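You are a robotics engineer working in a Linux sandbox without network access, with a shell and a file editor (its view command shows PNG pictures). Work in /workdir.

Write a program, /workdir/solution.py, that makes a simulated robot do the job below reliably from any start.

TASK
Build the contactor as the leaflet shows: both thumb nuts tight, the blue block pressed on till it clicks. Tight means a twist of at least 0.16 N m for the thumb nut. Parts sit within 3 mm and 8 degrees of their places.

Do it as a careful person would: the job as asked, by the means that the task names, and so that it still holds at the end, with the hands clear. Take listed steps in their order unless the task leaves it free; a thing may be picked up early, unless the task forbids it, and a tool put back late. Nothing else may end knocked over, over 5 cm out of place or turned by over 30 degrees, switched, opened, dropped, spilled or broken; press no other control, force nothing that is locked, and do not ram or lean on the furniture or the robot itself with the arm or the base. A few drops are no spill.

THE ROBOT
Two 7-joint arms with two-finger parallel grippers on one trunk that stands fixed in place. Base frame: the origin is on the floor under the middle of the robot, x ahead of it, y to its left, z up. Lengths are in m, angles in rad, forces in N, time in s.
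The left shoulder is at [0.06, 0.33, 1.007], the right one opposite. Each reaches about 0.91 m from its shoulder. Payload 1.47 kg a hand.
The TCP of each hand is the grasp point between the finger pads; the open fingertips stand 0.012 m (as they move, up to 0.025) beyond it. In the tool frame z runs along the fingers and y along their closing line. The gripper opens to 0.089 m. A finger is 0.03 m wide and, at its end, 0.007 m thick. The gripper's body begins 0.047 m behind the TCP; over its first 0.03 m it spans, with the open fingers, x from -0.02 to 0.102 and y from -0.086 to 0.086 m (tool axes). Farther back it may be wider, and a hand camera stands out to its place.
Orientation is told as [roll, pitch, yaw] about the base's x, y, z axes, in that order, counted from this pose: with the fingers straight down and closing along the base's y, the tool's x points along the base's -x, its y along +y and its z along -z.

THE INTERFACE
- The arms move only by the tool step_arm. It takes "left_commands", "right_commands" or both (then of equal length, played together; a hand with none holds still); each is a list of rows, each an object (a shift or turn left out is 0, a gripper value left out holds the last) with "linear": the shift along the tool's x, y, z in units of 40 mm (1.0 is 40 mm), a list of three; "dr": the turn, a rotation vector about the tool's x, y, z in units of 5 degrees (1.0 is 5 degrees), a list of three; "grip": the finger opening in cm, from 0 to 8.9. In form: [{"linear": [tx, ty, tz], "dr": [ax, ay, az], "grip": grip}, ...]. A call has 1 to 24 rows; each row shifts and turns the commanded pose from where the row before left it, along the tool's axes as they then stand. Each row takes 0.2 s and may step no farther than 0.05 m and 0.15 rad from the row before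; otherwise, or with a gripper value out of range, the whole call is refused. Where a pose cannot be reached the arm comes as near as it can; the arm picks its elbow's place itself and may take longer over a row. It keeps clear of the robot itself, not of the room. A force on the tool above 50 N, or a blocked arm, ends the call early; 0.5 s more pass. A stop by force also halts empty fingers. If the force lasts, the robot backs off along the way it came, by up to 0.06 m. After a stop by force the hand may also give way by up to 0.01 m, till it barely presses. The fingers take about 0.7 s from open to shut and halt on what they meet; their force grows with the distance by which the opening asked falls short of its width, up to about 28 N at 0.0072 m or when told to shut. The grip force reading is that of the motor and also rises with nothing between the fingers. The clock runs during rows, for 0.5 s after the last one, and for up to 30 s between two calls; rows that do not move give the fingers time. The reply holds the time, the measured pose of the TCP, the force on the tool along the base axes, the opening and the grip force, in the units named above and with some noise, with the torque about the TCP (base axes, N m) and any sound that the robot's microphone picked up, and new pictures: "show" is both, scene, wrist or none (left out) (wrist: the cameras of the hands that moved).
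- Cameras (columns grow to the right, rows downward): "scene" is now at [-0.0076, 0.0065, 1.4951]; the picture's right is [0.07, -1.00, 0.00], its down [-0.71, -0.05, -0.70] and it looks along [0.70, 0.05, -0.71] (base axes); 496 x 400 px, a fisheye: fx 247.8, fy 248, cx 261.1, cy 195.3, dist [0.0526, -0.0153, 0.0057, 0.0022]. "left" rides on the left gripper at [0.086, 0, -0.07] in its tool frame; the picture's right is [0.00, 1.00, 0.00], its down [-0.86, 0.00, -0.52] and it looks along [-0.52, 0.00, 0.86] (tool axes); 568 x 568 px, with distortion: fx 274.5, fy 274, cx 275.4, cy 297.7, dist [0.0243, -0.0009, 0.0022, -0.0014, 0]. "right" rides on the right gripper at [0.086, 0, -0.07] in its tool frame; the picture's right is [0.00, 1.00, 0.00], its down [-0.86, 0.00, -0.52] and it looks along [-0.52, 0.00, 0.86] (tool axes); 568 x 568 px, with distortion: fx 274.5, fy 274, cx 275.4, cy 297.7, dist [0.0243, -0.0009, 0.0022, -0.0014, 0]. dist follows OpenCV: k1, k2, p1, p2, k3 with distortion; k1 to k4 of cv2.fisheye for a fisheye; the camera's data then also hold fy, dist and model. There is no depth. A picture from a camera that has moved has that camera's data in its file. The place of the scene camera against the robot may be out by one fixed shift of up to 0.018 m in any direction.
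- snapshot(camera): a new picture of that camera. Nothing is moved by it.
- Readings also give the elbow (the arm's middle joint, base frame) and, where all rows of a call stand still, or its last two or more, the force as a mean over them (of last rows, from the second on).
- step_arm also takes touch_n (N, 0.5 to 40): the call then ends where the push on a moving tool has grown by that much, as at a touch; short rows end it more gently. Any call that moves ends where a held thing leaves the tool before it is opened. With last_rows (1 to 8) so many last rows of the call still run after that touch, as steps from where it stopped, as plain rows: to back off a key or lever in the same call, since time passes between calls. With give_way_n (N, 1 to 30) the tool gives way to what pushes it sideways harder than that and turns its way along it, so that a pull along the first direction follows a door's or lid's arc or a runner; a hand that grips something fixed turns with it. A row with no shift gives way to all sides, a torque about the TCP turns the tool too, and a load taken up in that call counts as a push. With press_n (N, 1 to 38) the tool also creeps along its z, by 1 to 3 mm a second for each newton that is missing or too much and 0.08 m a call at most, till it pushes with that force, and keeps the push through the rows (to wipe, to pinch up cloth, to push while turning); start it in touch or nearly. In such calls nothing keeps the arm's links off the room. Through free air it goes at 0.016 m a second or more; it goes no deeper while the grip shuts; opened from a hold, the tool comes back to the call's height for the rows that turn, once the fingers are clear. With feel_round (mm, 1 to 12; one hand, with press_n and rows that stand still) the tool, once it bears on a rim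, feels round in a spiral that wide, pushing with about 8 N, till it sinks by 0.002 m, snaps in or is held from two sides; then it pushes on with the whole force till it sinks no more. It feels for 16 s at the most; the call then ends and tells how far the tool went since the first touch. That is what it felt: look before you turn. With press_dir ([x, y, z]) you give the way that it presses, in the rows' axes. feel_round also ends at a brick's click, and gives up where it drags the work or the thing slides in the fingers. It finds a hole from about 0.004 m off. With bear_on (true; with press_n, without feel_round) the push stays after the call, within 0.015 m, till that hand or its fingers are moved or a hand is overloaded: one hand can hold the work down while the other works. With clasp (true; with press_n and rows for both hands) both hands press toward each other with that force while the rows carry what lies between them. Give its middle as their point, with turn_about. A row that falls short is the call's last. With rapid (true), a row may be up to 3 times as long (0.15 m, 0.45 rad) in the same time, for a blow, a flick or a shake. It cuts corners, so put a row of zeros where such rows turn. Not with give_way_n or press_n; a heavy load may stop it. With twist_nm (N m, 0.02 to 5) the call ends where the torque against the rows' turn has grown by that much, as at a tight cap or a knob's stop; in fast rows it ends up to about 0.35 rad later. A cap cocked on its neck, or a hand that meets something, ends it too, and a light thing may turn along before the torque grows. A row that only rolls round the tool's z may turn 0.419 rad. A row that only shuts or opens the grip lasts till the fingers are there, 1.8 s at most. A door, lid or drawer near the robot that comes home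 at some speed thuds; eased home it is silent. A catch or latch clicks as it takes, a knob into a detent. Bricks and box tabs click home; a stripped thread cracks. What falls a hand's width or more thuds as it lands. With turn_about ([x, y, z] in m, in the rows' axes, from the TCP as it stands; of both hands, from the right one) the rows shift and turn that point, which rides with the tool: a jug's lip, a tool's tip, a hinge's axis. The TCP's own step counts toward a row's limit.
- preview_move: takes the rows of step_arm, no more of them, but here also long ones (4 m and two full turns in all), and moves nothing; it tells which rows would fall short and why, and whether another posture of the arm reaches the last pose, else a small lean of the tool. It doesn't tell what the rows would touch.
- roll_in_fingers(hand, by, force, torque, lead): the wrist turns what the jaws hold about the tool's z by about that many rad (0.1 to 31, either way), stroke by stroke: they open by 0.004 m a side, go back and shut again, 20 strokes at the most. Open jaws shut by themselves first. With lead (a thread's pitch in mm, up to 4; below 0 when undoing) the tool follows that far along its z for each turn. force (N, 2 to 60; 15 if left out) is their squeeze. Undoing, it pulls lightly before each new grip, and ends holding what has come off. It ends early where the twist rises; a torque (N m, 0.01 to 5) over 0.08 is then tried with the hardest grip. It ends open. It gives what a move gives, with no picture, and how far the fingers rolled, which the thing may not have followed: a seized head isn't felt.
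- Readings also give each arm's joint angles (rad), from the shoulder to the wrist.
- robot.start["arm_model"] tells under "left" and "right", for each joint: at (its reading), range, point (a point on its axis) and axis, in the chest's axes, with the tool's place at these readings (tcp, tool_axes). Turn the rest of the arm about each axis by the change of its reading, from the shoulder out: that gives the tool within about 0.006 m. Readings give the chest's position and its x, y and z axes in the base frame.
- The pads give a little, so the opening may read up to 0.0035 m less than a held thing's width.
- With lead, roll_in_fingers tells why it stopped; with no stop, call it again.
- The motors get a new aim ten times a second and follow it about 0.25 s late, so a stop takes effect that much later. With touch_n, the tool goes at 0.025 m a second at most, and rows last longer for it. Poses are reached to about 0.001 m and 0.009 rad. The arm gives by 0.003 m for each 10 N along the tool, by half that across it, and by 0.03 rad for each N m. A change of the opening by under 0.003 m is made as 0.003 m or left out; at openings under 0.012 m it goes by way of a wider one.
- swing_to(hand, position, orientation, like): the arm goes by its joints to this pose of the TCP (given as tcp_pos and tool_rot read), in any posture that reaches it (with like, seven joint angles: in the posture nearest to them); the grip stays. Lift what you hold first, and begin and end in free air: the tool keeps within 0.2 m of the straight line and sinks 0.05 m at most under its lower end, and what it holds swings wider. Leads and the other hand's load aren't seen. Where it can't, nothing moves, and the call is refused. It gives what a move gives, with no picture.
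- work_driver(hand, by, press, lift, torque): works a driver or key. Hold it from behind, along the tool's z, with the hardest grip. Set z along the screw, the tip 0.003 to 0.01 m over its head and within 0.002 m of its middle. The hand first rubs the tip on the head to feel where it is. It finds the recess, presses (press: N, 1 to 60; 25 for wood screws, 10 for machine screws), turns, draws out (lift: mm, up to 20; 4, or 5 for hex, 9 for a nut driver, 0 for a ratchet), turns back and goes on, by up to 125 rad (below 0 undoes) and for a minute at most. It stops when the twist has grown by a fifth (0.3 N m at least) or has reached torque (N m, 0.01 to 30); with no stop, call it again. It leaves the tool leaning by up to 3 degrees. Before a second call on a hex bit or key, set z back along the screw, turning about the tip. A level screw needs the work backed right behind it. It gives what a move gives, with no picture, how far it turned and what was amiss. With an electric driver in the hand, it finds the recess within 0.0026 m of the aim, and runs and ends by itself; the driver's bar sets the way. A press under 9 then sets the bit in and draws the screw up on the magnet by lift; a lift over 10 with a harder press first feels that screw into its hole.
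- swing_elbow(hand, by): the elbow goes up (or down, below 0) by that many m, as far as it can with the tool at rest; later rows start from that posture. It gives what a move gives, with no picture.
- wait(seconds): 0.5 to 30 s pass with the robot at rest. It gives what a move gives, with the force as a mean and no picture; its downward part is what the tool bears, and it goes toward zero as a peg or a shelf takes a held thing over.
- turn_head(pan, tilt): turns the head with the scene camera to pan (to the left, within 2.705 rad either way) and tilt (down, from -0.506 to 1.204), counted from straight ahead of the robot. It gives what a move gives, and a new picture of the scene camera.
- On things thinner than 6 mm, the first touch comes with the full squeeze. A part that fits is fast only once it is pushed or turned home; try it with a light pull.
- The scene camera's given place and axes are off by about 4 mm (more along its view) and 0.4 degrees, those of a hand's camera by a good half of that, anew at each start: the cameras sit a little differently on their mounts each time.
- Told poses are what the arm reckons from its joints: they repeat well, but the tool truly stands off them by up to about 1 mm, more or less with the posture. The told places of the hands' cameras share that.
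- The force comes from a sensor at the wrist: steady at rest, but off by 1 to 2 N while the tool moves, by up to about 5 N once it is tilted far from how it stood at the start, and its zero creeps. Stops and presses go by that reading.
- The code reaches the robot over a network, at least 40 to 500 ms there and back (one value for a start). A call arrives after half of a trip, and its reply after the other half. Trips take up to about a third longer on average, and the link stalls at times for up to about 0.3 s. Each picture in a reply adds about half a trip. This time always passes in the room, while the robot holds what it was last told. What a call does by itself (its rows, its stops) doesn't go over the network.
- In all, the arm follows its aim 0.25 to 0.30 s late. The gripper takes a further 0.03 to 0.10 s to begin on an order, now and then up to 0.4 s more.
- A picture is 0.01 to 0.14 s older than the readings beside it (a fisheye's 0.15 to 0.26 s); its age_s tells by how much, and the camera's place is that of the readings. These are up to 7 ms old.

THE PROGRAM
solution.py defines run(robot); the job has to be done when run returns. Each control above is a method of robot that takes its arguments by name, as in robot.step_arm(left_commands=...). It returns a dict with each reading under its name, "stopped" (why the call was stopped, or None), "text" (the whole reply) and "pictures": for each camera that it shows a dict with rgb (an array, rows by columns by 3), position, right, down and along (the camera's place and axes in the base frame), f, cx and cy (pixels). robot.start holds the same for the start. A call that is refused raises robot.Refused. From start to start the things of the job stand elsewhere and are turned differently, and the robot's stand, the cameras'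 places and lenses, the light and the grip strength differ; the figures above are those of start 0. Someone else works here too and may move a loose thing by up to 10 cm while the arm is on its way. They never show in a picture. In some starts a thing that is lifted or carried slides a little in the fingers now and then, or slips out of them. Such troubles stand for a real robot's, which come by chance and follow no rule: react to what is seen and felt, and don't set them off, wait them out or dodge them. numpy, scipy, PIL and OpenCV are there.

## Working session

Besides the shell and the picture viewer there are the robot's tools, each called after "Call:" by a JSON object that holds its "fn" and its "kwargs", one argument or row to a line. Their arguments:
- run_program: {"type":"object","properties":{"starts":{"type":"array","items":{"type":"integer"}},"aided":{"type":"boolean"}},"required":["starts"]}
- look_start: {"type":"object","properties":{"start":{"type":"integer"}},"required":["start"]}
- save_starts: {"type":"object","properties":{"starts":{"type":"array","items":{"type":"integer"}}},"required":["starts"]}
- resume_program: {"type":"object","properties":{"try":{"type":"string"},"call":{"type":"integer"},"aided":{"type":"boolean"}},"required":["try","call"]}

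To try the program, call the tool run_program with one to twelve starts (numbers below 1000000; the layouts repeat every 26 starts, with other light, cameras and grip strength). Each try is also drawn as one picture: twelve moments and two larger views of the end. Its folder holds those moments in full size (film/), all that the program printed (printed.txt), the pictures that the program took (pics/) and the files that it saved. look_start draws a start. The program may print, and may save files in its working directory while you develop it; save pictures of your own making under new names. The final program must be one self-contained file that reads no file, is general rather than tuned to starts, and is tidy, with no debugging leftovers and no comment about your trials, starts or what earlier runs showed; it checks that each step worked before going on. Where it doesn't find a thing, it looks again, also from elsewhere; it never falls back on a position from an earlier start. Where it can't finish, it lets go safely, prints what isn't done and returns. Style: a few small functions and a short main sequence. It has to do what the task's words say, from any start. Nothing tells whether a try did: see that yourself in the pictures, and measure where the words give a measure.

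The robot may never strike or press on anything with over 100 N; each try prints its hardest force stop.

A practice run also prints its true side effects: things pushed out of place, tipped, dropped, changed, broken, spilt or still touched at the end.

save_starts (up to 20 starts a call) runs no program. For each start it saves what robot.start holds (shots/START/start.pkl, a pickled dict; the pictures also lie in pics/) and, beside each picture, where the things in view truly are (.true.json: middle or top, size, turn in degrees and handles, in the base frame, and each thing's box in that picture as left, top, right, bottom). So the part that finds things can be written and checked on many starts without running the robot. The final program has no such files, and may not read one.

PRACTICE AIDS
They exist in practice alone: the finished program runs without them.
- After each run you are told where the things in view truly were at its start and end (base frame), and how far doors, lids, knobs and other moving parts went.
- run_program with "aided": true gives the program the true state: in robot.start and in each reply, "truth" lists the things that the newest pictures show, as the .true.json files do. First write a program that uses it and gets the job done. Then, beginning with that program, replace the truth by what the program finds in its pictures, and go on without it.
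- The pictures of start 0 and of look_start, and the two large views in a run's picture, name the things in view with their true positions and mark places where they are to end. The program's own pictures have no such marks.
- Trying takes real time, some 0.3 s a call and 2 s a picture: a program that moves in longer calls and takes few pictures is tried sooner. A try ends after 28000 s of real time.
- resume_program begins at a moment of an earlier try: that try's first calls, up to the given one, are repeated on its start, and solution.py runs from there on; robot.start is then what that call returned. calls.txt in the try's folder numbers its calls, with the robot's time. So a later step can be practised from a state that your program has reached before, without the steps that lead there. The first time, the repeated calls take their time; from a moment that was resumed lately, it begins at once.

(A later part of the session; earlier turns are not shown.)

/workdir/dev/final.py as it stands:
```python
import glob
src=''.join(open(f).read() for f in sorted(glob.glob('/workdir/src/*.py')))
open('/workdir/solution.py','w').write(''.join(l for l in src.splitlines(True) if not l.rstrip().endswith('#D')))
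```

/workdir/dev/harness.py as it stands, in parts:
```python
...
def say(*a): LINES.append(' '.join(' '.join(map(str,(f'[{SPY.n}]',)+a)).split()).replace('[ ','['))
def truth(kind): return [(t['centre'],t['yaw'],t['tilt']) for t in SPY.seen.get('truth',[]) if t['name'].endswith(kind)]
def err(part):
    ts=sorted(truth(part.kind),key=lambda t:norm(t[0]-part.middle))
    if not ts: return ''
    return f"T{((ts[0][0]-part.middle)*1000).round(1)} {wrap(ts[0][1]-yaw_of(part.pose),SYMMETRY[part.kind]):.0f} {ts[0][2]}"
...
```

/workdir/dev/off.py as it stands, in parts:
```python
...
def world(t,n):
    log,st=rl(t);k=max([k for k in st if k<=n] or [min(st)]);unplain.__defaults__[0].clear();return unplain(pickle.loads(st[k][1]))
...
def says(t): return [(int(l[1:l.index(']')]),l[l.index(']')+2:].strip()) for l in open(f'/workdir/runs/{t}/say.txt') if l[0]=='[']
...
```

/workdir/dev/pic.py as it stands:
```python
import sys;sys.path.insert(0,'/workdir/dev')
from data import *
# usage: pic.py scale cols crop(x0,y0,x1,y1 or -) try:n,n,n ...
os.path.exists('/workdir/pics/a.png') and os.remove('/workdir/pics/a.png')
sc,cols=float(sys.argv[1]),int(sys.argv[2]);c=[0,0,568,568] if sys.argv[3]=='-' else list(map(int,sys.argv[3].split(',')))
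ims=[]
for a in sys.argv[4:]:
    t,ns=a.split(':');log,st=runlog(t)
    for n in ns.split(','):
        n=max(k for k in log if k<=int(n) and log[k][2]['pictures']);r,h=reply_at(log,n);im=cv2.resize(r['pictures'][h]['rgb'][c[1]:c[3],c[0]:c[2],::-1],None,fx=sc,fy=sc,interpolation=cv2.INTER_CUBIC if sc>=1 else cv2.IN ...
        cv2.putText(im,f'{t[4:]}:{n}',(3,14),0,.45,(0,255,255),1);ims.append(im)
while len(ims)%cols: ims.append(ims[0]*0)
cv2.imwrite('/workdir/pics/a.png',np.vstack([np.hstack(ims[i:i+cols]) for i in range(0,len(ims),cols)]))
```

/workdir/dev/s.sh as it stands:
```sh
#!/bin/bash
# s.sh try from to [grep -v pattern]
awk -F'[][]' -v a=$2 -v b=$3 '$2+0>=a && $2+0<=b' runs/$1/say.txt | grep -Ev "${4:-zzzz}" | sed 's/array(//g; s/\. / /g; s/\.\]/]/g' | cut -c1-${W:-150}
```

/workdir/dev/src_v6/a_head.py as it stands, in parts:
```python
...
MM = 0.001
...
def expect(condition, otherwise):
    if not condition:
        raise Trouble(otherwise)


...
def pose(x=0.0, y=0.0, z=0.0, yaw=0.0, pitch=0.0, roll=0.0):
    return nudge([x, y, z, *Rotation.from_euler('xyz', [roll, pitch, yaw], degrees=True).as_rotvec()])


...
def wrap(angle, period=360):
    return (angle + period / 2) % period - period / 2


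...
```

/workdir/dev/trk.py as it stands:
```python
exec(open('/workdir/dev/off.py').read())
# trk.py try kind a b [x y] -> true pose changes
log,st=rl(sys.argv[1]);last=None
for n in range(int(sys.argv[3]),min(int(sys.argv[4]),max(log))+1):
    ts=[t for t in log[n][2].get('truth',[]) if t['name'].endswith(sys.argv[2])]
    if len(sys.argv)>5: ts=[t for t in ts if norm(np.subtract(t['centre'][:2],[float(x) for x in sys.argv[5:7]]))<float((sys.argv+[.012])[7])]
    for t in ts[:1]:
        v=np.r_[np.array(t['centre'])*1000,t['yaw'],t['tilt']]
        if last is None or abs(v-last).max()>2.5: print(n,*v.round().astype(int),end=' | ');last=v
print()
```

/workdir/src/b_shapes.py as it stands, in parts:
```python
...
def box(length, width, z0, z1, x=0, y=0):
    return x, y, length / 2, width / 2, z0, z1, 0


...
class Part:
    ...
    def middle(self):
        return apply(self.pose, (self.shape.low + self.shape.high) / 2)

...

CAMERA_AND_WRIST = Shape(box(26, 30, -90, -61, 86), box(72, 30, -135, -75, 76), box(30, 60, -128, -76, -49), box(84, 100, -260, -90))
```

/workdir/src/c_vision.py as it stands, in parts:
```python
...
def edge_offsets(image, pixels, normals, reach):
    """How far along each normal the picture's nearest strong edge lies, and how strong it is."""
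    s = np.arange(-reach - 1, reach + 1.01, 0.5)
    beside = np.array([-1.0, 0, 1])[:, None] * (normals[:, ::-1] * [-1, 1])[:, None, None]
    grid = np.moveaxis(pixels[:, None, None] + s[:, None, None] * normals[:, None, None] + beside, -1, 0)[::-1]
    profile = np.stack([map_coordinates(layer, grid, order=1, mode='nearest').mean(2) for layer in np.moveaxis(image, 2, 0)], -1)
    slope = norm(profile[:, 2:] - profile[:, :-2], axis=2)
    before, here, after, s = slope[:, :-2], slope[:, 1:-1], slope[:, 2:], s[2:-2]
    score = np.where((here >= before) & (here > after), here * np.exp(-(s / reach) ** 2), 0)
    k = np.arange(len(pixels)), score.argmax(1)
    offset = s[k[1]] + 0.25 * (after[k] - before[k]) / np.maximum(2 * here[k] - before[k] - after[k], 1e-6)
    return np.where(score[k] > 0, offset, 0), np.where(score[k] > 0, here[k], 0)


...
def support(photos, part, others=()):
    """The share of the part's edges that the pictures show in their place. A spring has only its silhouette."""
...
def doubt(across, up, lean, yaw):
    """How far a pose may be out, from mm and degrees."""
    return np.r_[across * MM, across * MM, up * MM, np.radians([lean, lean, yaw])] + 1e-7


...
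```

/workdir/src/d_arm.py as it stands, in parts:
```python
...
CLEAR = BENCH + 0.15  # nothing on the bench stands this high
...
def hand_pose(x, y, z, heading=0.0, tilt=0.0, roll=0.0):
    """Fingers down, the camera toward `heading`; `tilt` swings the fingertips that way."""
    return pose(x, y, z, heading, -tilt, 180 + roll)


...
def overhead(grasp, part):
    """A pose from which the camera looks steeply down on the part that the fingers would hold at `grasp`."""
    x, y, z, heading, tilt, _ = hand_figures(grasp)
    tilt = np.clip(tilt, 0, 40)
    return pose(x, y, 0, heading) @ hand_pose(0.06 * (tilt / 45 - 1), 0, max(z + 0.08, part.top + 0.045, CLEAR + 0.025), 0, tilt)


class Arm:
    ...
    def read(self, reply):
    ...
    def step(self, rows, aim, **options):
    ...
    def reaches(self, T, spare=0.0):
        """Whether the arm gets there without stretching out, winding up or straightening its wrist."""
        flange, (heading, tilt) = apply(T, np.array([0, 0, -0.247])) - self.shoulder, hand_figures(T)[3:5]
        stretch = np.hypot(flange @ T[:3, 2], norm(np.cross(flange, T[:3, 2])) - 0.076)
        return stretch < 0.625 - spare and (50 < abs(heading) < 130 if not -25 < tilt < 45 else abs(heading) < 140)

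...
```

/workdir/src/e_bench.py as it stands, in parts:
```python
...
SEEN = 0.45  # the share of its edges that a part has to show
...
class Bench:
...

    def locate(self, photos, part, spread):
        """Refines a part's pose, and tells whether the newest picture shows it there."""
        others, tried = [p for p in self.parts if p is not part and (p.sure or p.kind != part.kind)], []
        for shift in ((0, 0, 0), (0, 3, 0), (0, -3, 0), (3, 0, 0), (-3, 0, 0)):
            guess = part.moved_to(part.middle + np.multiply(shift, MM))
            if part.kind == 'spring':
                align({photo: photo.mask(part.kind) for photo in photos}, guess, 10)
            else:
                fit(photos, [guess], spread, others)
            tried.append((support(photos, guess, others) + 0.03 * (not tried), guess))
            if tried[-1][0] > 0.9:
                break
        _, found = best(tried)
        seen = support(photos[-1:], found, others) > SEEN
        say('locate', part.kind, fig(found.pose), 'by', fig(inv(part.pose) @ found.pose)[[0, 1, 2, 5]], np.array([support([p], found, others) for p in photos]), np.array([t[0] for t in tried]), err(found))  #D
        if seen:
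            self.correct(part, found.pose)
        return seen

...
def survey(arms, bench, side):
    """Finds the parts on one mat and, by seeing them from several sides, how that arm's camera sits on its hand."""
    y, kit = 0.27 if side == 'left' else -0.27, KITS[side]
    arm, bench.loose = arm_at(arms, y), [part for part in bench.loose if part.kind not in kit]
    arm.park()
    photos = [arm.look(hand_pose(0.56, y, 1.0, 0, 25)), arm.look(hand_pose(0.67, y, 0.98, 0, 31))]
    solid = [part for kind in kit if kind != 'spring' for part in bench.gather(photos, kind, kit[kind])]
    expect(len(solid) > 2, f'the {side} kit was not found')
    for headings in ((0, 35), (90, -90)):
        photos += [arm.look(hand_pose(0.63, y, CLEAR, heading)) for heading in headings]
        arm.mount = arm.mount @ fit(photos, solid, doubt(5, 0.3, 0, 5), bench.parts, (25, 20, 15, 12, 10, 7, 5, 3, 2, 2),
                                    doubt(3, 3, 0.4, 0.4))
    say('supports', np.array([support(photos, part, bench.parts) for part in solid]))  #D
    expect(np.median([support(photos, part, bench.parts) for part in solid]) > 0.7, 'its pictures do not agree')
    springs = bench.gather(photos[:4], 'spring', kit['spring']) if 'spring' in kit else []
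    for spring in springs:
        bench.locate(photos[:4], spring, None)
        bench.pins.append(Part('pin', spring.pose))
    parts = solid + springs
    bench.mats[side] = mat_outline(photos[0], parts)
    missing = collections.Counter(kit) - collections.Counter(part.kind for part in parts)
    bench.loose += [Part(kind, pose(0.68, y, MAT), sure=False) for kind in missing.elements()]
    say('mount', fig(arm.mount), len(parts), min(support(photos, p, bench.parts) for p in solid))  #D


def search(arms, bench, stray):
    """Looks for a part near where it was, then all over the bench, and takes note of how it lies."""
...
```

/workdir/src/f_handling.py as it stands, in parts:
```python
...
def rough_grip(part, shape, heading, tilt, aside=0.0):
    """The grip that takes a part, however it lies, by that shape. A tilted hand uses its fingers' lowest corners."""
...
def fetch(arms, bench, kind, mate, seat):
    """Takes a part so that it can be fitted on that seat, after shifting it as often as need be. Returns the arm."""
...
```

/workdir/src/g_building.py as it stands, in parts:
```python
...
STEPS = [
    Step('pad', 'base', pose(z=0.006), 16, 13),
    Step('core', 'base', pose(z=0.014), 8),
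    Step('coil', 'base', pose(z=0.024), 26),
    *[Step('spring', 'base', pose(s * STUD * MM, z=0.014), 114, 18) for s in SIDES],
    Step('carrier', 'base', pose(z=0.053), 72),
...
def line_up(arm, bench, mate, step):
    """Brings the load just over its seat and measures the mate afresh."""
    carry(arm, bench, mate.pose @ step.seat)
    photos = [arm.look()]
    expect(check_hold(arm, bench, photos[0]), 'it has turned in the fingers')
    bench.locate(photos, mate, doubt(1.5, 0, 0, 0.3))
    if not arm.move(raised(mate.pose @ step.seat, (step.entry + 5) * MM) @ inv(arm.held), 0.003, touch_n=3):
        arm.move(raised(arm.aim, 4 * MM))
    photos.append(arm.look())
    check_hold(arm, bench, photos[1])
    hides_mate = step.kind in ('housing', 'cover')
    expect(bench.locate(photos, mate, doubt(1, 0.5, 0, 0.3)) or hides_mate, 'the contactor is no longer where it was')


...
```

```bash
cd /workdir && export OMP_NUM_THREADS=1 OPENBLAS_NUM_THREADS=1 && sed -i "s/for part in solid\]) > 0.7, 'its pictures do not agree')/for part in solid]) > 0.75, 'the pictures do not agree')/" src/e_bench.py; timeout 570 python dev/t27.py left 0 1 '02[345]_*' '030_*' | sed 's/\[[^]]*\]//g'
```

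```text
100:0.86 102:0.84 104:0.84 106:0.84 108:0.82 31:0.84 32:0.87 44:0.85 46:0.82 47:0.85 200:0.87 201:0.86 202:0.81 203:0.85 204:0.85 205:0.82 206:0.85 207:0.87 27:0.82 3:0.84 210:0.84 211:0.85 212:0.81 213:0.85 214:0.86 215:0.85 216:0.84 217:0.85 218:0.87 219:0.83 220:0.85 221:0.85 222:0.80 223:0.79 224:0.85 225:0.87 226:0.84 227:0.85 228:0.81 229:0.84 230:0.87 231:0.83
```

```bash
cd /workdir && export OMP_NUM_THREADS=1 OPENBLAS_NUM_THREADS=1 && W=140 dev/s.sh 031_start237 326 381 'peck|slid|locate|seated|====|None None'; python dev/trk.py 031_start237 housing 326 480; W=140 dev/s.sh 031_start240 699 740 'peck|slid|====|None None'; python dev/trk.py 031_start240 cover 699 800;  W=150 dev/s.sh 031_start233 700 838 'None None' | awk 'NR<14 || NR%6==0' | cut -c1-150; python dev/pic.py .55 4 - 031_start237:340,358 031_start240:713,717
```

```text
[326] INJECT housing 18 33 [683.1 122.9 823.8 -0.1 -0.3 -102.7]
[328] TROUBLE housing it slipped out of the fingers
[346] search housing [0.68 0.12] 0.77 [724.1 92.4 774.7 90.5 -3.5 79.6] T[-0.9 -0.3 -0.3] 0 91
[352] search housing [0.76 0.09] 0.77 [724.5 92.5 774.2 90.1 -3.5 79.6] T[-1.3 -0.4 -0.1] 0 91
[352] via [633.1 194.3 781.8 -90.1 3.5 -25.4] [-70.37 40 0 ] [4.63 40 0 ]
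[362] gripped 0.0 0.0091 [-70.51 40.11 0.11]
[362] TROUBLE housing the fingers did not close on it
[381] search housing [0.76 0.09] 0.75 [724.5 92.2 774.4 90.1 -3.4 79.7] T[-1.4 -0.2 -0.4] 0 91
[381] TROUBLE housing the fingers cannot get at it
326 683 123 864 -103 0 | 327 762 85 774 -100 91 | 
[699] INJECT cover 32 33 [623.5 -9.1 890.1 0.1 0 -90.7]
[701] TROUBLE cover it slipped out of the fingers
[709] locate housing [615.4 7.5 747.9 0 0 -90.2] by [0.5 0.2 0 0.1] [0 0.9 0 ] [0.93] T[-0.4 0.5 -1.4] 0 0
[713] locate housing [615.4 7.1 747.9 0 0 -90.4] by [0.9 0.2 -0.1 -0.1] [0.48 0 ] [0.51 0.48 0.48 0.48 0.48] T[-0.4 0.9 -1.4] 0 0
[713] locate cover [615 8.8 819.9 0 0 -90 ] by [-0.8 -0.2 0 0.3] [0.12 0.1 ] [0.14 0.1 0.12 0.1 0.09] T[15 -29.8 8.2] 3 27
[713] seated False 0.26 [0 0 0 0 0 0]
[719] search cover [0.62 -0.01] 0.06 [668.8 -66.5 808.1 -154.7 83.1 18.3] T[-18.2 42.9 43.2] 75 27
[733] search cover [0.6 0.06] 0.15 [647.3 -72.6 769.1 90 0 91.9] T[-38.2 50.9 79.9] 1 27
699 624 -8 910 -91 0 | 700 630 -21 849 -87 27 | 
[701] locate cover [754.3 -230.2 748 0 0 86.4] by [-0.2 0.7 0 -0.5] [0.78] [0.81 0.78 0.78 0.78 0.77] T[-0.3 -1.8 0.1] -0 0
[704] locate cover [754.3 -229.5 749 0 0 86.4] by [0.7 0 1 0 ] [0.69 0.88] [0.82 0.38 0.63 0.81 0.79] T[-0.3 -2.5 -0.9] -0 0
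[707] gripped 0.0581 0.058 [86.55 4.18 -0.17]
[709] carry 43 51 0.0
[712] slid [-0.9 -0.5 0.2 0 0.6 0 ] [0.55 0.61 0.3 0.11 0.07 0.04 0.05 0.09] 0.0581 T[0.2 0.1 -0.6] 0 0
[712] locate housing [615.5 6.4 747.9 0 0 -90.1] by [0.4 -0.5 0 0.1] [1] [1.03] T[0.5 -1.4 -1.4] 0 0
[714] slid [-0.7 -0.4 0.4 -0.1 0.5 0.1] [0.54 0.61 0.28 0.14 0.06 0.02 0.01 0.15] 0.0581 T[0.8 0.8 -0.6] 0 0
[714] locate housing [618.7 6.1 747.9 0 0 -90.2] by [0.3 3.2 0 -0.1] [0.8 0.79] [0.75 0 0.08 0.8 0.78] T[-2.7 -1.1 -1.4] 0 0
[716] peck 0 [-0.4 0.2 17 0 -0.1 0.1]
[719] peck 1 [-0.9 0.6 17 -0.4 -0.2 0.5]
[722] peck 2 [0 0.2 17.4 -0.5 0.2 -0.5]
[724] slid [-0.8 -0.6 0.4 0 0.6 0.1] [0.54 0.62 0.32 0.13 0.09 0.07 0.07 0.13] 0.0581 T[-0.3 0.9 0.2] -0 1
[726] peck 3 [-1 0.4 17.4 0.2 0.3 0 ]
[741] peck 8 [-0.8 0.7 17.2 0 0.2 -0.2]
[757] peck 13 [-0.3 1.5 17.3 0.5 -0.5 0.3]
[775] peck 19 [-1.6 -0.2 17.2 0 -0.6 0.1]
[791] peck 24 [-1.4 1 17.1 0.1 0.2 -0.4]
[809] peck 30 [-0.5 -1.7 17.1 -0.4 0.2 -0.2]
[825] peck 35 [-1.2 -1.1 17.1 -0.6 0 0.4]
[838] ===== trouble t 1650.8
```

View /workdir/pics/a.png

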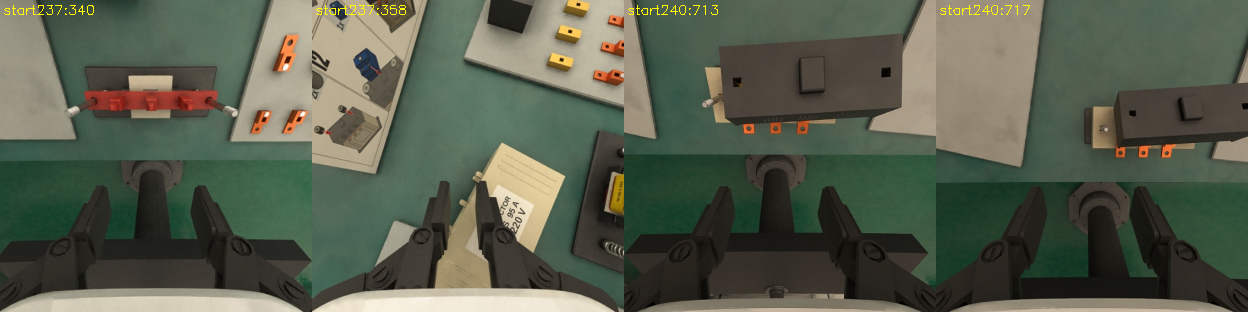

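```bash
cd /workdir && cat > dev/t28.py <<'E'
import glob,re,collections,numpy as np
# corrections of the mate in line_up, and pecks needed
D=collections.defaultdict(list)
for f in sorted(glob.glob('/workdir/runs/02[45]_*/say.txt')+glob.glob('/workdir/runs/03*/say.txt')):
    kind=None;cur=None;prev=''
    for l in open(f):
        w=l.split()
        if w[1]=='=====' and w[2]!='trouble': kind=w[2]
        if w[1]=='carry': cur=dict(t=f.split('/')[3][9:]+':'+w[0][1:-1],by=[],pecks=0,kind=kind)
        if cur and w[1]=='locate' and prev in('slid','TROUBLE') and cur['pecks']==0 and len(cur['by'])<2 and 'slid' in pl:
            v=[float(x) for x in re.search(r'by \[([^]]*)\]',l)[1].split()];cur['by'].append(round(float(np.hypot(*v[:2])),1))
            if len(cur['by'])==2: D[kind].append(cur)
        if cur and w[1]=='peck': cur['pecks']+=1
        prev=w[1];pl=l
for k,v in D.items():
    p=np.array([c['pecks'] for c in v]);b=np.array([c['by'] for c in v])
    print(k,len(v),'pecks med',np.median(p),'by med',np.median(b,0),[(c['t'],*c['by'],c['pecks']) for c in v if max(c['by'])>1.9 or c['pecks']>14])
E
python dev/t28.py
```

```text
pad 43 pecks med 1.0 by med [0.7 0.1] [('212:168', 0.7, 0.3, 40), ('220:87', 2.1, 0.1, 1), ('227:87', 2.2, 0.1, 2), ('236:231', 1.7, 3.3, 0)]
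core 41 pecks med 3.0 by med [0.5 0.1] [('206:112', 0.6, 0.1, 20), ('212:440', 0.7, 0.1, 63), ('225:199', 0.9, 0.2, 16)]
coil 39 pecks med 1.0 by med [0.6 0.2] [('203:221', 0.5, 0.1, 24)]
spring 78 pecks med 1.0 by med [0.55 0.2 ] []
carrier 39 pecks med 2.0 by med [0.3 0.1] []
housing 35 pecks med 2.0 by med [0.7 0.3] [('200:426', 1.1, 2.8, 40), ('215:294', 3.4, 0.8, 6), ('222:355', 1.5, 0.4, 22), ('226:290', 3.6, 3.4, 43)]
terminal 193 pecks med 1.0 by med [0.2 0.1] [('205:447', 2.2, 0.4, 1), ('215:388', 2.0, 0.2, 40), ('218:544', 0.1, 0.1, 40)]
bridge 94 pecks med 1.0 by med [0.3 0.2] [('229:692', 0.8, 0.5, 40)]
cover 27 pecks med 4.0 by med [0.6 0.2] [('203:802', 1.4, 0.2, 19), ('205:747', 1.3, 1.1, 38), ('207:638', 0.1, 0.1, 18), ('3:734', 2.0, 0.9, 3), ('220:1043', 0.0, 3.0, 9), ('222:907', 0.4, 0.2, 19), ('226:763', 3.2, 3.2, 1), ('233:709', 0.6, 3.2, 40), ('238:712', 1.6, 0.1, 16)]
nut 55 pecks med 3.0 by med [0.4 0.1] [('233:1019', 0.5, 0.1, 73)]
block 23 pecks med 1.0 by med [0.2 0.1] [('207:893', 0.3, 0.1, 18)]
```

```bash
cd /workdir && python - <<'E'
import glob,re,collections,numpy as np
np.set_printoptions(precision=1,suppress=True,linewidth=200)
D=collections.defaultdict(list)
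for f in sorted(glob.glob('/workdir/runs/02[45]_*/say.txt')+glob.glob('/workdir/runs/03*/say.txt')):
    kind=None;cur=None;pl=''
    for l in open(f):
        w=l.split()
        if w[1]=='=====' and w[2]!='trouble': kind=w[2]
        if w[1]=='carry': cur=dict(t=f.split('/')[3][9:],by=[],pecks=[],kind=kind)
        if cur and w[1]=='locate' and not cur['pecks'] and len(cur['by'])<2 and 'slid' in pl:
            v=[float(x) for x in re.search(r'by \[([^]]*)\]',l)[1].split()];sup=[float(x) for x in re.findall(r'\[([^]]*)\]',l)[3].split()]
            cur['by'].append(np.array(v[:2])*(sup[-1]>.45))
            if len(cur['by'])==2: D[kind].append(cur)
        if cur and w[1]=='peck': cur['pecks'].append([float(x) for x in re.findall(r'\[([^]]*)\]',l)[1].split()])
        pl=l
for k in('housing','cover','carrier','nut','core'):
    v=[c for c in D[k] if c['pecks'] and c['pecks'][-1][2]<2.5]
    fin=np.array([c['pecks'][-1][:2] for c in v]);cor=np.array([sum(c['by']) for c in v])
    print(k,len(v),'vs corrected',fin.mean(0),fin.std(0),'vs uncorrected',(fin+cor).mean(0),(fin+cor).std(0))
    if k in('cover','housing'): print('  ',' '.join(f"{c['t']}:{len(c['pecks'])}{a}{b}" for c,a,b in zip(v,fin,fin+cor) if len(c['pecks'])>5))
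E
```

```text
housing 32 vs corrected [0.2 0.1] [0.5 0.4] vs uncorrected [-0.4 -0.1] [0.7 0.4]
   200:6[0.8 0.2][ 2.1 -0.1] 202:13[-1.   0.5][-1.8  0.3] 204:8[-0.9 -0.4][-1.7 -0.8] 3:6[0.4 0.1][-0.1 -0.3] 213:7[-0.6 -0.1][-1.3 -0.4] 215:6[0.  0.2][-0.7 -0.1] 222:22[-0.1  1.1][-1.2  1. ] 225:8[ 0.8 -0.2][ 0.4 -0.3] 238:7[-0.7 -0.1][-1.1 -0.3]
cover 24 vs corrected [ 0.2 -0.1] [0.5 0.6] vs uncorrected [ 0.1 -0.4] [0.7 0.8]
   203:19[0.2 0.6][-1.2  0.4] 204:11[ 0.1 -0.1][-0.1 -0.8] 205:38[ 0.9 -2. ][ 0.8 -2.6] 27:8[ 0.4 -0.6][ 0.5 -0.5] 215:6[-0.2  0.8][-0.6  0.6] 220:9[ 0.9 -1.1][ 0.9 -1.1] 222:19[ 0.5 -0.3][ 0.9 -0.7] 235:6[0.4 0.4][0.7 0.3] 238:16[ 1.3 -0.4][ 1.  -1.9] 239:7[ 0.2 -0.2][-0.4 -0.5]
carrier 39 vs corrected [ 0.1 -0.4] [0.4 0.6] vs uncorrected [-0.1 -0.4] [0.4 0.7]
nut 54 vs corrected [ 0.2 -0.4] [0.4 0.5] vs uncorrected [ 0.3 -0.3] [0.5 0.6]
core 40 vs corrected [0.2 0. ] [0.5 0.3] vs uncorrected [-0.1 -0.2] [0.6 0.4]
```

```bash
cd /workdir && for a in "024_start200 426" "025_start215 294" "030_start226 290" "024_start3 734" "030_start220 1043" "031_start226 763" "025_start215 388" "025_start218 544" "030_start229 692" "031_start233 1019" "025_start212 168"; do set -- $a; echo $a; W=175 dev/s.sh $1 $2 $(($2+7)) 'peck|carry' | sed 's/\[0[0-9. ]*\] 0.0[0-9]* T/T/'; done
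```

```text
024_start200 426
[429] slid [-0.3 -0.4 0.3 0 0 0 ] [1.04 0.52 0.32 0.28 0.23 0.18 0.16] 0.058 T[0 0.9 0.8] -0 0
[429] locate base [615.6 6.9 740.3 0 0 -89.7] by [1.1 -0.1 0 0.2] [0.95] [0.86 0.83 0.95] T[0.4 1.1 0.2] -0 0
[431] slid [-0.3 -0.1 0 0 0 0 ] [1.04 0.54 0.42 0.32 0.25 0.19 0.17] 0.058 T[0 0.2 -0.3] -0 0
[431] locate base [613.1 7.9 740.4 0 0 -91.7] by [-1 -2.6 0.1 -2 ] [0.98 0.88] [0.96] T[2.9 0.1 0.1] 2 0
025_start215 294
[297] slid [0.9 0 0.1 0.1 -0.3 0 ] [1.03 0.51 0.41 0.35 0.2 0.2 0.15] 0.0579 T[-0.3 1.2 0.6] 0 1
[297] locate base [614.4 10.8 740 0 0 -90 ] by [-3.4 0 0 0 ] [0.08] [0.03 0.08 0 0 0 ] T[0.6 -1.8 0.5] 0 0
[299] slid [0.9 -0.1 0 0 -0.3 0.1] [1.03 0.49 0.36 0.32 0.2 0.15 0.1 ] 0.0579 T[0.1 1.4 0.5] 0 1
[299] locate base [614.1 8.1 740 0 0 -90.1] by [-0.7 -0.3 0 -0.1] [1 0.97] [1.01] T[0.9 0.9 0.5] 0 0
030_start226 290
[293] slid [0.1 0 -12.9 -0.4 0.3 0 ] T[-0.2 -0.2 -12.3] -0 1
[293] TROUBLE slide
[293] locate base [615.6 12 741 0 0 -89.8] by [-3.4 1.1 0 -0.1] [0.12] [0.11 0.12 0.03 0.08 0.03] T[-2.6 -18 -0.5] -2 0
[296] slid [0.1 -0.1 0 0 0 0 ] [1.08 1.08 0.58 0.41 0.38 0.27 0.19 0.12] 0.0579 T[0.1 0.3 -0.2] -0 1
[296] locate base [615.6 11.8 741 0 0 -89.9] by [-3.2 1.1 0 -0.1] [0.14 0.13] [0.1 0.14 0.03 0.06 0.01] T[-2.6 -18.8 -0.5] -2 0
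024_start3 734
[737] slid [-0.1 -0.2 0 0.1 -0.2 0.1] T[0.5 -0.1 -0.2] -0 0
[737] locate housing [614.3 7.9 748.2 0 0 -88.4] by [0.6 -1.9 0 0 ] [0.72] [0.54 0.16 0.58 0.72 0.51] T[1.7 0.1 -1.7] -1 0
[739] slid [0.2 -0.3 0 0.1 -0.2 0.1] T[0.2 -0.8 0.1] -0 0
[739] locate housing [615.3 8.2 748 0 0 -89.2] by [-0.3 0.9 -0.2 -0.8] [0.57 0.94] [0.85 0.15 0.36 0.8 0.82] T[0.7 -0.2 -1.5] 0 0
030_start220 1043
[1046] slid [-0.6 0.3 0.1 0 0.1 0 ] T[0.2 1.6 -0.8] 0 0
[1046] locate housing [613.4 7.3 748.4 0 0 -91.1] by [0 0 0 0] [0] [0.03 0 0 0 0 ] T[-2.4 1.7 -1.9] 0 0
[1048] slid [-0.5 0.7 -0.2 0 0 0 ] T[0.2 1.7 -0.3] 0 0
[1048] locate housing [613.4 4.3 748.4 0 0 -91.1] by [3 0.1 0 0 ] [0.24 0 ] [0.03 0 0.21 0 0 ] T[-2.4 4.7 -1.9] 0 0
031_start226 763
[766] slid [-0.1 0.5 -6.2 -0.6 0.3 0 ] T[-0.6 0.6 -6.3] 0 0
[766] TROUBLE slide
[766] locate housing [616 5.3 746.5 0 0 -90.4] by [3.2 -0.1 0 0 ] [0.55] [0.51 0.09 0.55 0.48 0.48] T[-1 3.7 -0 ] 0 0
[768] slid [0 0.2 -0.1 0.2 0 0 ] T[-0.9 0.4 0.2] 0 1
[768] locate housing [616 8.6 746.5 0 0 -90.4] by [-3.2 -0.1 0 0 ] [0 1] [0.32 1 ] T[-1 0.4 -0 ] 0 0
025_start215 388
[390] slid [0 0.1 0 -0.1 0 0 ] T[-6.7 1.4 0.3] -0 0
[390] locate housing [612.6 7.1 745.7 0 0 -90.1] by [0.8 -1.8 0 0.4] [0.91] [0.94] T[0.4 1.9 0.8] 0 0
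[392] slid [0 0.1 0 0 0 0 ] T[-6.3 1.3 -0.5] 0 0
[392] locate housing [612.8 7.2 746.2 0 0 -90.1] by [-0.1 0.2 0.5 0 ] [0.94 0.95] [0.97] T[0.2 1.8 0.3] 0 0
025_start218 544
[546] slid [0.1 -0.1 0 0.1 0 0.1] T[-7.4 -0.8 -0.6] -0 0
[546] locate housing [614.9 7.9 746.7 0 0 -89.7] by [-0.1 -0.1 0 0 ] [0.87] [0.9 0.57 0.51 0.5 0.48] T[0.1 -0.9 -0.2] -0 0
[548] slid [0 -0.2 0 0.1 0 0.1] T[-7.3 -0.7 -0.7] -0 0
[548] locate housing [614.9 7.8 746.5 0 0 -89.7] by [0.1 0 -0.2 0 ] [0.91 0.9 ] [0.93] T[0.1 -0.8 -0 ] -0 0
030_start229 692
[695] slid [-0.2 1 -0.2 -0.2 0 0 ] [1.15 1.15 1 0.25 0.35 0.29 0.23 0.34] 0.0141 T[0.6 0.7 -1.6] -0 1
[695] locate carrier [615.2 6.2 793.5 0 0 -90 ] by [0.8 -0.1 0 0 ] [0.8] [0.83 0.52 0.74 0.44 0.52] T[1.8 0.8 1 ] 0 0
[697] slid [-0.2 1 -0.1 -0.3 0 0 ] [1.15 1.15 1 0.18 0.44 0.44 0.21 0.33] 0.0141 T[0.7 0 -1.3] -0 1
[697] locate carrier [615.7 6.4 794.3 0 0 -90 ] by [-0.2 0.5 0.8 0 ] [0.8 0.85] [0.85 0.43 0.35 0.41 0.55] T[1.3 0.6 0.2] 0 0
031_start233 1019
[1022] slid [0 0.3 0 0 0 0 ] T[1.8 -2 1.8] 0 32
[1022] locate cover [615.3 8.1 818.9 0 0 -90.1] by [-0.3 -0.4 0 0 ] [0.77] [0.8 0.55 0.49 0.4 0.77] T[-0.3 -2.1 -0.8] 0 0
[1024] slid [-0.3 0.5 -0.2 0 0 0 ] T[2.1 -1.1 1.2] 0 32
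[1024] locate cover [615.4 8 819.6 0 0 -90.1] by [0.1 0.1 0.7 0 ] [0.7 0.74] [0.75 0.51 0.47 0.67 0.36] T[-0.4 -2 -1.5] 0 0
025_start212 168
[170] slid [0.2 0.2 -0.1 0 0.1 0 ] T[1 -0.2 1.4] -0 180
[170] locate base [615.7 7.8 739.6 0 0 -90.3] by [-0.7 0.1 0 -0.1] [0.81] [0.84 0.81 0.64 0.8 0.82] T[0.3 -0.8 0.9] 0 0
[173] slid [0 0 0 0 0 0] T[1.4 -0.1 0.7] -0 180
[173] locate base [615.6 7.5 739.5 0 0 -90.2] by [0.3 -0.1 0 0.1] [0.47 0.78] [0.59 0.35 0.47 0.22 0.3 ] T[0.4 -0.5 1 ] 0 0
```

```bash
cd /workdir && export OMP_NUM_THREADS=1 OPENBLAS_NUM_THREADS=1 && python - <<'E'
from dev.sub import sub
if 'limit' not in open('src/e_bench.py').read():
    sub('e_bench.py','''    def locate(self, photos, part, spread):
        """Refines a part's pose, and tells whether the newest picture shows it there."""
''','''    def locate(self, photos, part, spread, limit=np.inf):
        """Refines a part's pose by up to `limit`, and tells whether the newest picture shows it there."""
''')
    sub('e_bench.py',"seen = support(photos[-1:], found, others) > SEEN\n","seen = support(photos[-1:], found, others) > SEEN and norm(found.middle - part.middle) < limit\n")
    sub('g_building.py','''    """Brings the load just over its seat and measures the mate afresh."""
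''','''    """Brings the load just over its seat and measures the mate afresh, warily if the load hides most of it."""
    hides_mate = step.kind in ('housing', 'cover')
    limit = 1.5 * MM if hides_mate else np.inf
''')
    sub('g_building.py',"bench.locate(photos, mate, doubt(1.5, 0, 0, 0.3))","bench.locate(photos, mate, doubt(1.5, 0, 0, 0.3), limit)")
    sub('g_building.py',"""    hides_mate = step.kind in ('housing', 'cover')
    expect(bench.locate(photos, mate, doubt(1, 0.5, 0, 0.3)) or""","""    expect(bench.locate(photos, mate, doubt(1, 0.5, 0, 0.3), limit) or""")
E
cat > dev/t29.py <<'E'
src=open('/workdir/dev/t16.py').read();exec(src[:src.index('def job')])
# plan for given fallen poses
for t,n,kind,f in [('031_start237',300,'housing',[724.5,92.5,774.2,90.1,-3.5,79.6]),('030_start231',260,'housing',[713.3,69.1,774,90.4,-3.1,76.6]),('030_start228',600,'cover',[748.5,-35.6,784.1,180,0,-86.6]),('030_start221',270,'housing',[893.8,108.7,777.7,92.1,4.2,-67])]:
    L,R,b=world(t,n);out=[];step=next(s for s in STEPS if s.kind==kind);mate=next(p for p in b.built if p.kind==step.mate);P=next(p for p in b.loose if p.kind==kind)
    P.pose=pose(*np.array(f[:3])*MM,*f[:2:-1]);L.load=R.load=None;arm=L if P.middle[1]>0 else R
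    for tilt in(30,40,50):
      for aside in (0,-.04):
        g=rough_grip(P,P.shape,wrap(f[5]+90*arm.sign,180)-90*arm.sign,tilt,aside);print(tilt,aside,round(g[1],4),arm.reaches(g[0]),end=' | ')
    try: fetch([L,R],b,kind,mate,step.seat);ok=1
    except Trouble as e: ok=0
    print('\n',t,ok,out)
E
python dev/t29.py
```

```text
30 0 0.0791 False | 30 -0.04 0.0791 False | 40 0 0.0791 False | 40 -0.04 0.0791 False | 50 0 0.0791 False | 50 -0.04 0.0791 False | 
 031_start237 1 ['-70/40/w9', '>650,229', '65/-35/w5', '>650,229', '-22/0/w58']
30 0 0.0794 False | 30 -0.04 0.0794 False | 40 0 0.0794 False | 40 -0.04 0.0794 False | 50 0 0.0794 False | 50 -0.04 0.0794 False | 
 030_start231 1 ['-73/40/w9', '>650,209', '62/-35/w5', '>650,210', '-25/0/w58']
30 0 0.0579 False | 30 -0.04 0.0579 False | 40 0 0.0579 False | 40 -0.04 0.0579 False | 50 0 0.0579 False | 50 -0.04 0.0579 False | 
 030_start228 1 ['3/10/w4', '>710,-230', '93/55/w58', '>710,-230', '93/55/w26', '>710,-230', '-87/0/w58']
30 0 0.0808 False | 30 -0.04 0.0808 False | 40 0 0.0808 False | 40 -0.04 0.0808 False | 50 0 0.0808 False | 50 -0.04 0.0808 False | 
 030_start221 0 ['-52/40/w9', '>665,250', '53/55/w5', '>680,230', '-11/0/w61', '>680,230', '-11/0/w61', '>680,230', '-11/0/w61', '>680,230', '-11/0/w61', '>680,230', '-11/0/w61', '>680,230', '-11/0/w61', '>680,230']
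```

```bash
cd /workdir && export OMP_NUM_THREADS=1 OPENBLAS_NUM_THREADS=1 && cat > dev/t30.py <<'E'
exec(open('/workdir/dev/off.py').read())
# natural slips: where the part came to lie
for f in sorted(glob.glob('/workdir/runs/0[23]*/say.txt')):
    t=f.split('/')[3];inj=0;S=says(t)
    if t[:3] in('022','027','028','029'): continue
    for i,(n,l) in enumerate(S):
        if 'INJECT' in l: inj=1
        elif 'TROUBLE' in l and 'slide' not in l:
            if not inj and 'slipped' in l:
                kind=l.split()[1];found=[x for k,x in S[i:i+40] if x.startswith('search '+kind) and 'None' not in x]
                v=found and max(found[:3],key=lambda x:float(x.split(']')[1].split()[0]))
                print(t[9:],kind[:4],v and [round(float(x)) for x in re.findall(r'\[([^]]*)\]',v)[1].split()][:3],v and v.split()[-1],end=' | ')
            inj=0
E
python dev/t30.py
```

```text
Traceback (most recent call last):
  File "/workdir/dev/t30.py", line 12, in <module>
    print(t[9:],kind[:4],v and [round(float(x)) for x in re.findall(r'\[([^]]*)\]',v)[1].split()][:3],v and v.split()[-1],end=' | ')
                                      ~~~~~^^^
ValueError: could not convert string to float: '590.1,'
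```

```bash
cd /workdir && export OMP_NUM_THREADS=1 OPENBLAS_NUM_THREADS=1 && sed -i "s/v)\[1\].split()\]/v)[1].replace(',',' ').split()]/" dev/t30.py && python dev/t30.py; echo; grep -l "TROUBLE housing it slipped\|TROUBLE cover it slipped" runs/0[012]*/say.txt | while read f; do grep -B3 "TROUBLE housing it slipped\|TROUBLE cover it slipped" $f | grep -q INJECT || echo $f; done
```

```text
35 pad [590, 100, 748] 2') | 101 pad [699, 66, 740] 0 | 101 core [936, 108, 779] 90 | 27 coil [696, -18, 741] 0 | 3 hous [694, 159, 821] 0 | 47 spri [680, 247, 753] 90 | 200 coil [632, 271, 748] 0 | 200 carr [611, 491, 750] 90 | 200 term [640, -287, 749] 0 | 200 nut [634, -375, 749] 0 | 203 pad [699, 15, 740] 0 | 203 brid [636, -231, 749] 0 | 205 term [592, -139, 749] 0 | 206 spri [] [] | 207 hous [766, 279, 748] 0 | 27 coil [621, 393, 748] 0 | 27 spri [620, 145, 744] 90 | 27 hous [694, 100, 740] 0 | 3 () [] [] | 3 term [653, -110, 750] 173 | 212 core [729, 284, 765] 61 | 216 term [602, -287, 748] 0 | 216 term [630, -225, 749] 0 | 216 cove [740, -271, 749] 0 | 217 term [652, -204, 759] 173 | 217 brid [688, -61, 741] 0 | 229 spri [637, 95, 744] 0 | 229 brid [688, -140, 742] ] | 229 brid [657, -99, 741] 31.6] | 234 term [648, -256, 758] 173 | 234 brid [734, -184, 748] 0 | 234 brid [729, -215, 748] 0 | 235 spri [632, 121, 746] 90 | 239 term [545, -112, 750] 173 | 239 term [550, -92, 740] 0 | 239 brid [653, -164, 749] 0 | 239 nut [647, -412, 748] 0 | 240 brid [679, -176, 749] 0 | 240 brid [679, -176, 749] 0 | 
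runs/021_start3/say.txt
runs/024_start207/say.txt
runs/024_start27/say.txt
```

```bash
cd /workdir && python dev/final.py && rm -rf dev/src_v7 && cp -r src dev/src_v7; (python -m pyflakes solution.py || true) 2>&1 | head; python - <<'E'
import ast,re,collections
s=open('/workdir/solution.py').read();t=ast.parse(s)
names=collections.Counter(re.findall(r'[A-Za-z_]\w*',s))
defs=[n.name for n in ast.walk(t) if isinstance(n,(ast.FunctionDef,ast.ClassDef))]+[x.id for n in t.body if isinstance(n,ast.Assign) for x in ast.walk(n.targets[0]) if isinstance(x,ast.Name)]+[a.asname or a.name for n in t.body if isinstance(n,(ast.Import,ast.ImportFrom)) for a in n.names]
print('unused',[d for d in defs if names[d]<2])
print('lines',s.count('\n'),'max',max(map(len,s.splitlines())),[ (i+1,len(l)) for i,l in enumerate(s.splitlines()) if len(l)>128])
print([l for l in s.splitlines() if re.search(r'say\(|mark\(|#D|open\(|truth|trial|debug|start \d',l)])
import importlib.util
sp=importlib.util.spec_from_file_location('s','/workdir/solution.py');m=importlib.util.module_from_spec(sp);sp.loader.exec_module(m)
import builtins,symtable
def walk(tb):
    for sy in tb.get_symbols():
        if sy.is_global() and sy.is_referenced() and not hasattr(m,sy.get_name()) and not hasattr(builtins,sy.get_name()): print('undefined',sy.get_name())
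    for c in tb.get_children(): walk(c)
walk(symtable.symtable(s,'s','exec'))
E
grep -n -B3 -A1 "^# ------" solution.py | grep -c '^[0-9]*-$'
```

```text
python3.13: No module named pyflakes
unused ['run']
lines 1254 max 133 [(295, 133), (415, 129), (561, 129)]
[]
undefined s
undefined t
undefined x
undefined kind
undefined heading
undefined self
19
```

```bash
cd /workdir && export OMP_NUM_THREADS=1 OPENBLAS_NUM_THREADS=1 && python - <<'E'
from dev.sub import sub
sub('b_shapes.py',"box(72, 30, -135, -75, 76), box(30, 60, -128, -76, -49), box(84, 100, -260, -90))","box(72, 30, -135, -75, 76),\n                         box(30, 60, -128, -76, -49), box(84, 100, -260, -90))")
sub('c_vision.py',"mode='nearest').mean(2) for layer in np.moveaxis(image, 2, 0)], -1)","mode='nearest').mean(2)\n                        for layer in np.moveaxis(image, 2, 0)], -1)")
sub('d_arm.py',"""    tilt = np.clip(tilt, 0, 40)
    return pose(x, y, 0, heading) @ hand_pose(0.06 * (tilt / 45 - 1), 0, max(z + 0.08, part.top + 0.045, CLEAR + 0.025), 0, tilt)
""","""    tilt, height = np.clip(tilt, 0, 40), max(z + 0.08, part.top + 0.045, CLEAR + 0.025)
    return pose(x, y, 0, heading) @ hand_pose(0.06 * (tilt / 45 - 1), 0, height, 0, tilt)
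""")
E
python dev/final.py && rm -rf dev/src_v7 && cp -r src dev/src_v7 && cp solution.py dev/solution_032.py && python -c "import solution" && python dev/t27.py left 0 1 '031_start23[69]' && md5sum solution.py
```

```text
236:0.85[ 3.4  0.8 -2.9 -0.3  0.2  0.1] 239:0.84[ 0.   0.7 10.5  0.2  0.1  0.3]
0adebe5d0ae7cca4b877f6c8675f2c86  solution.py
```

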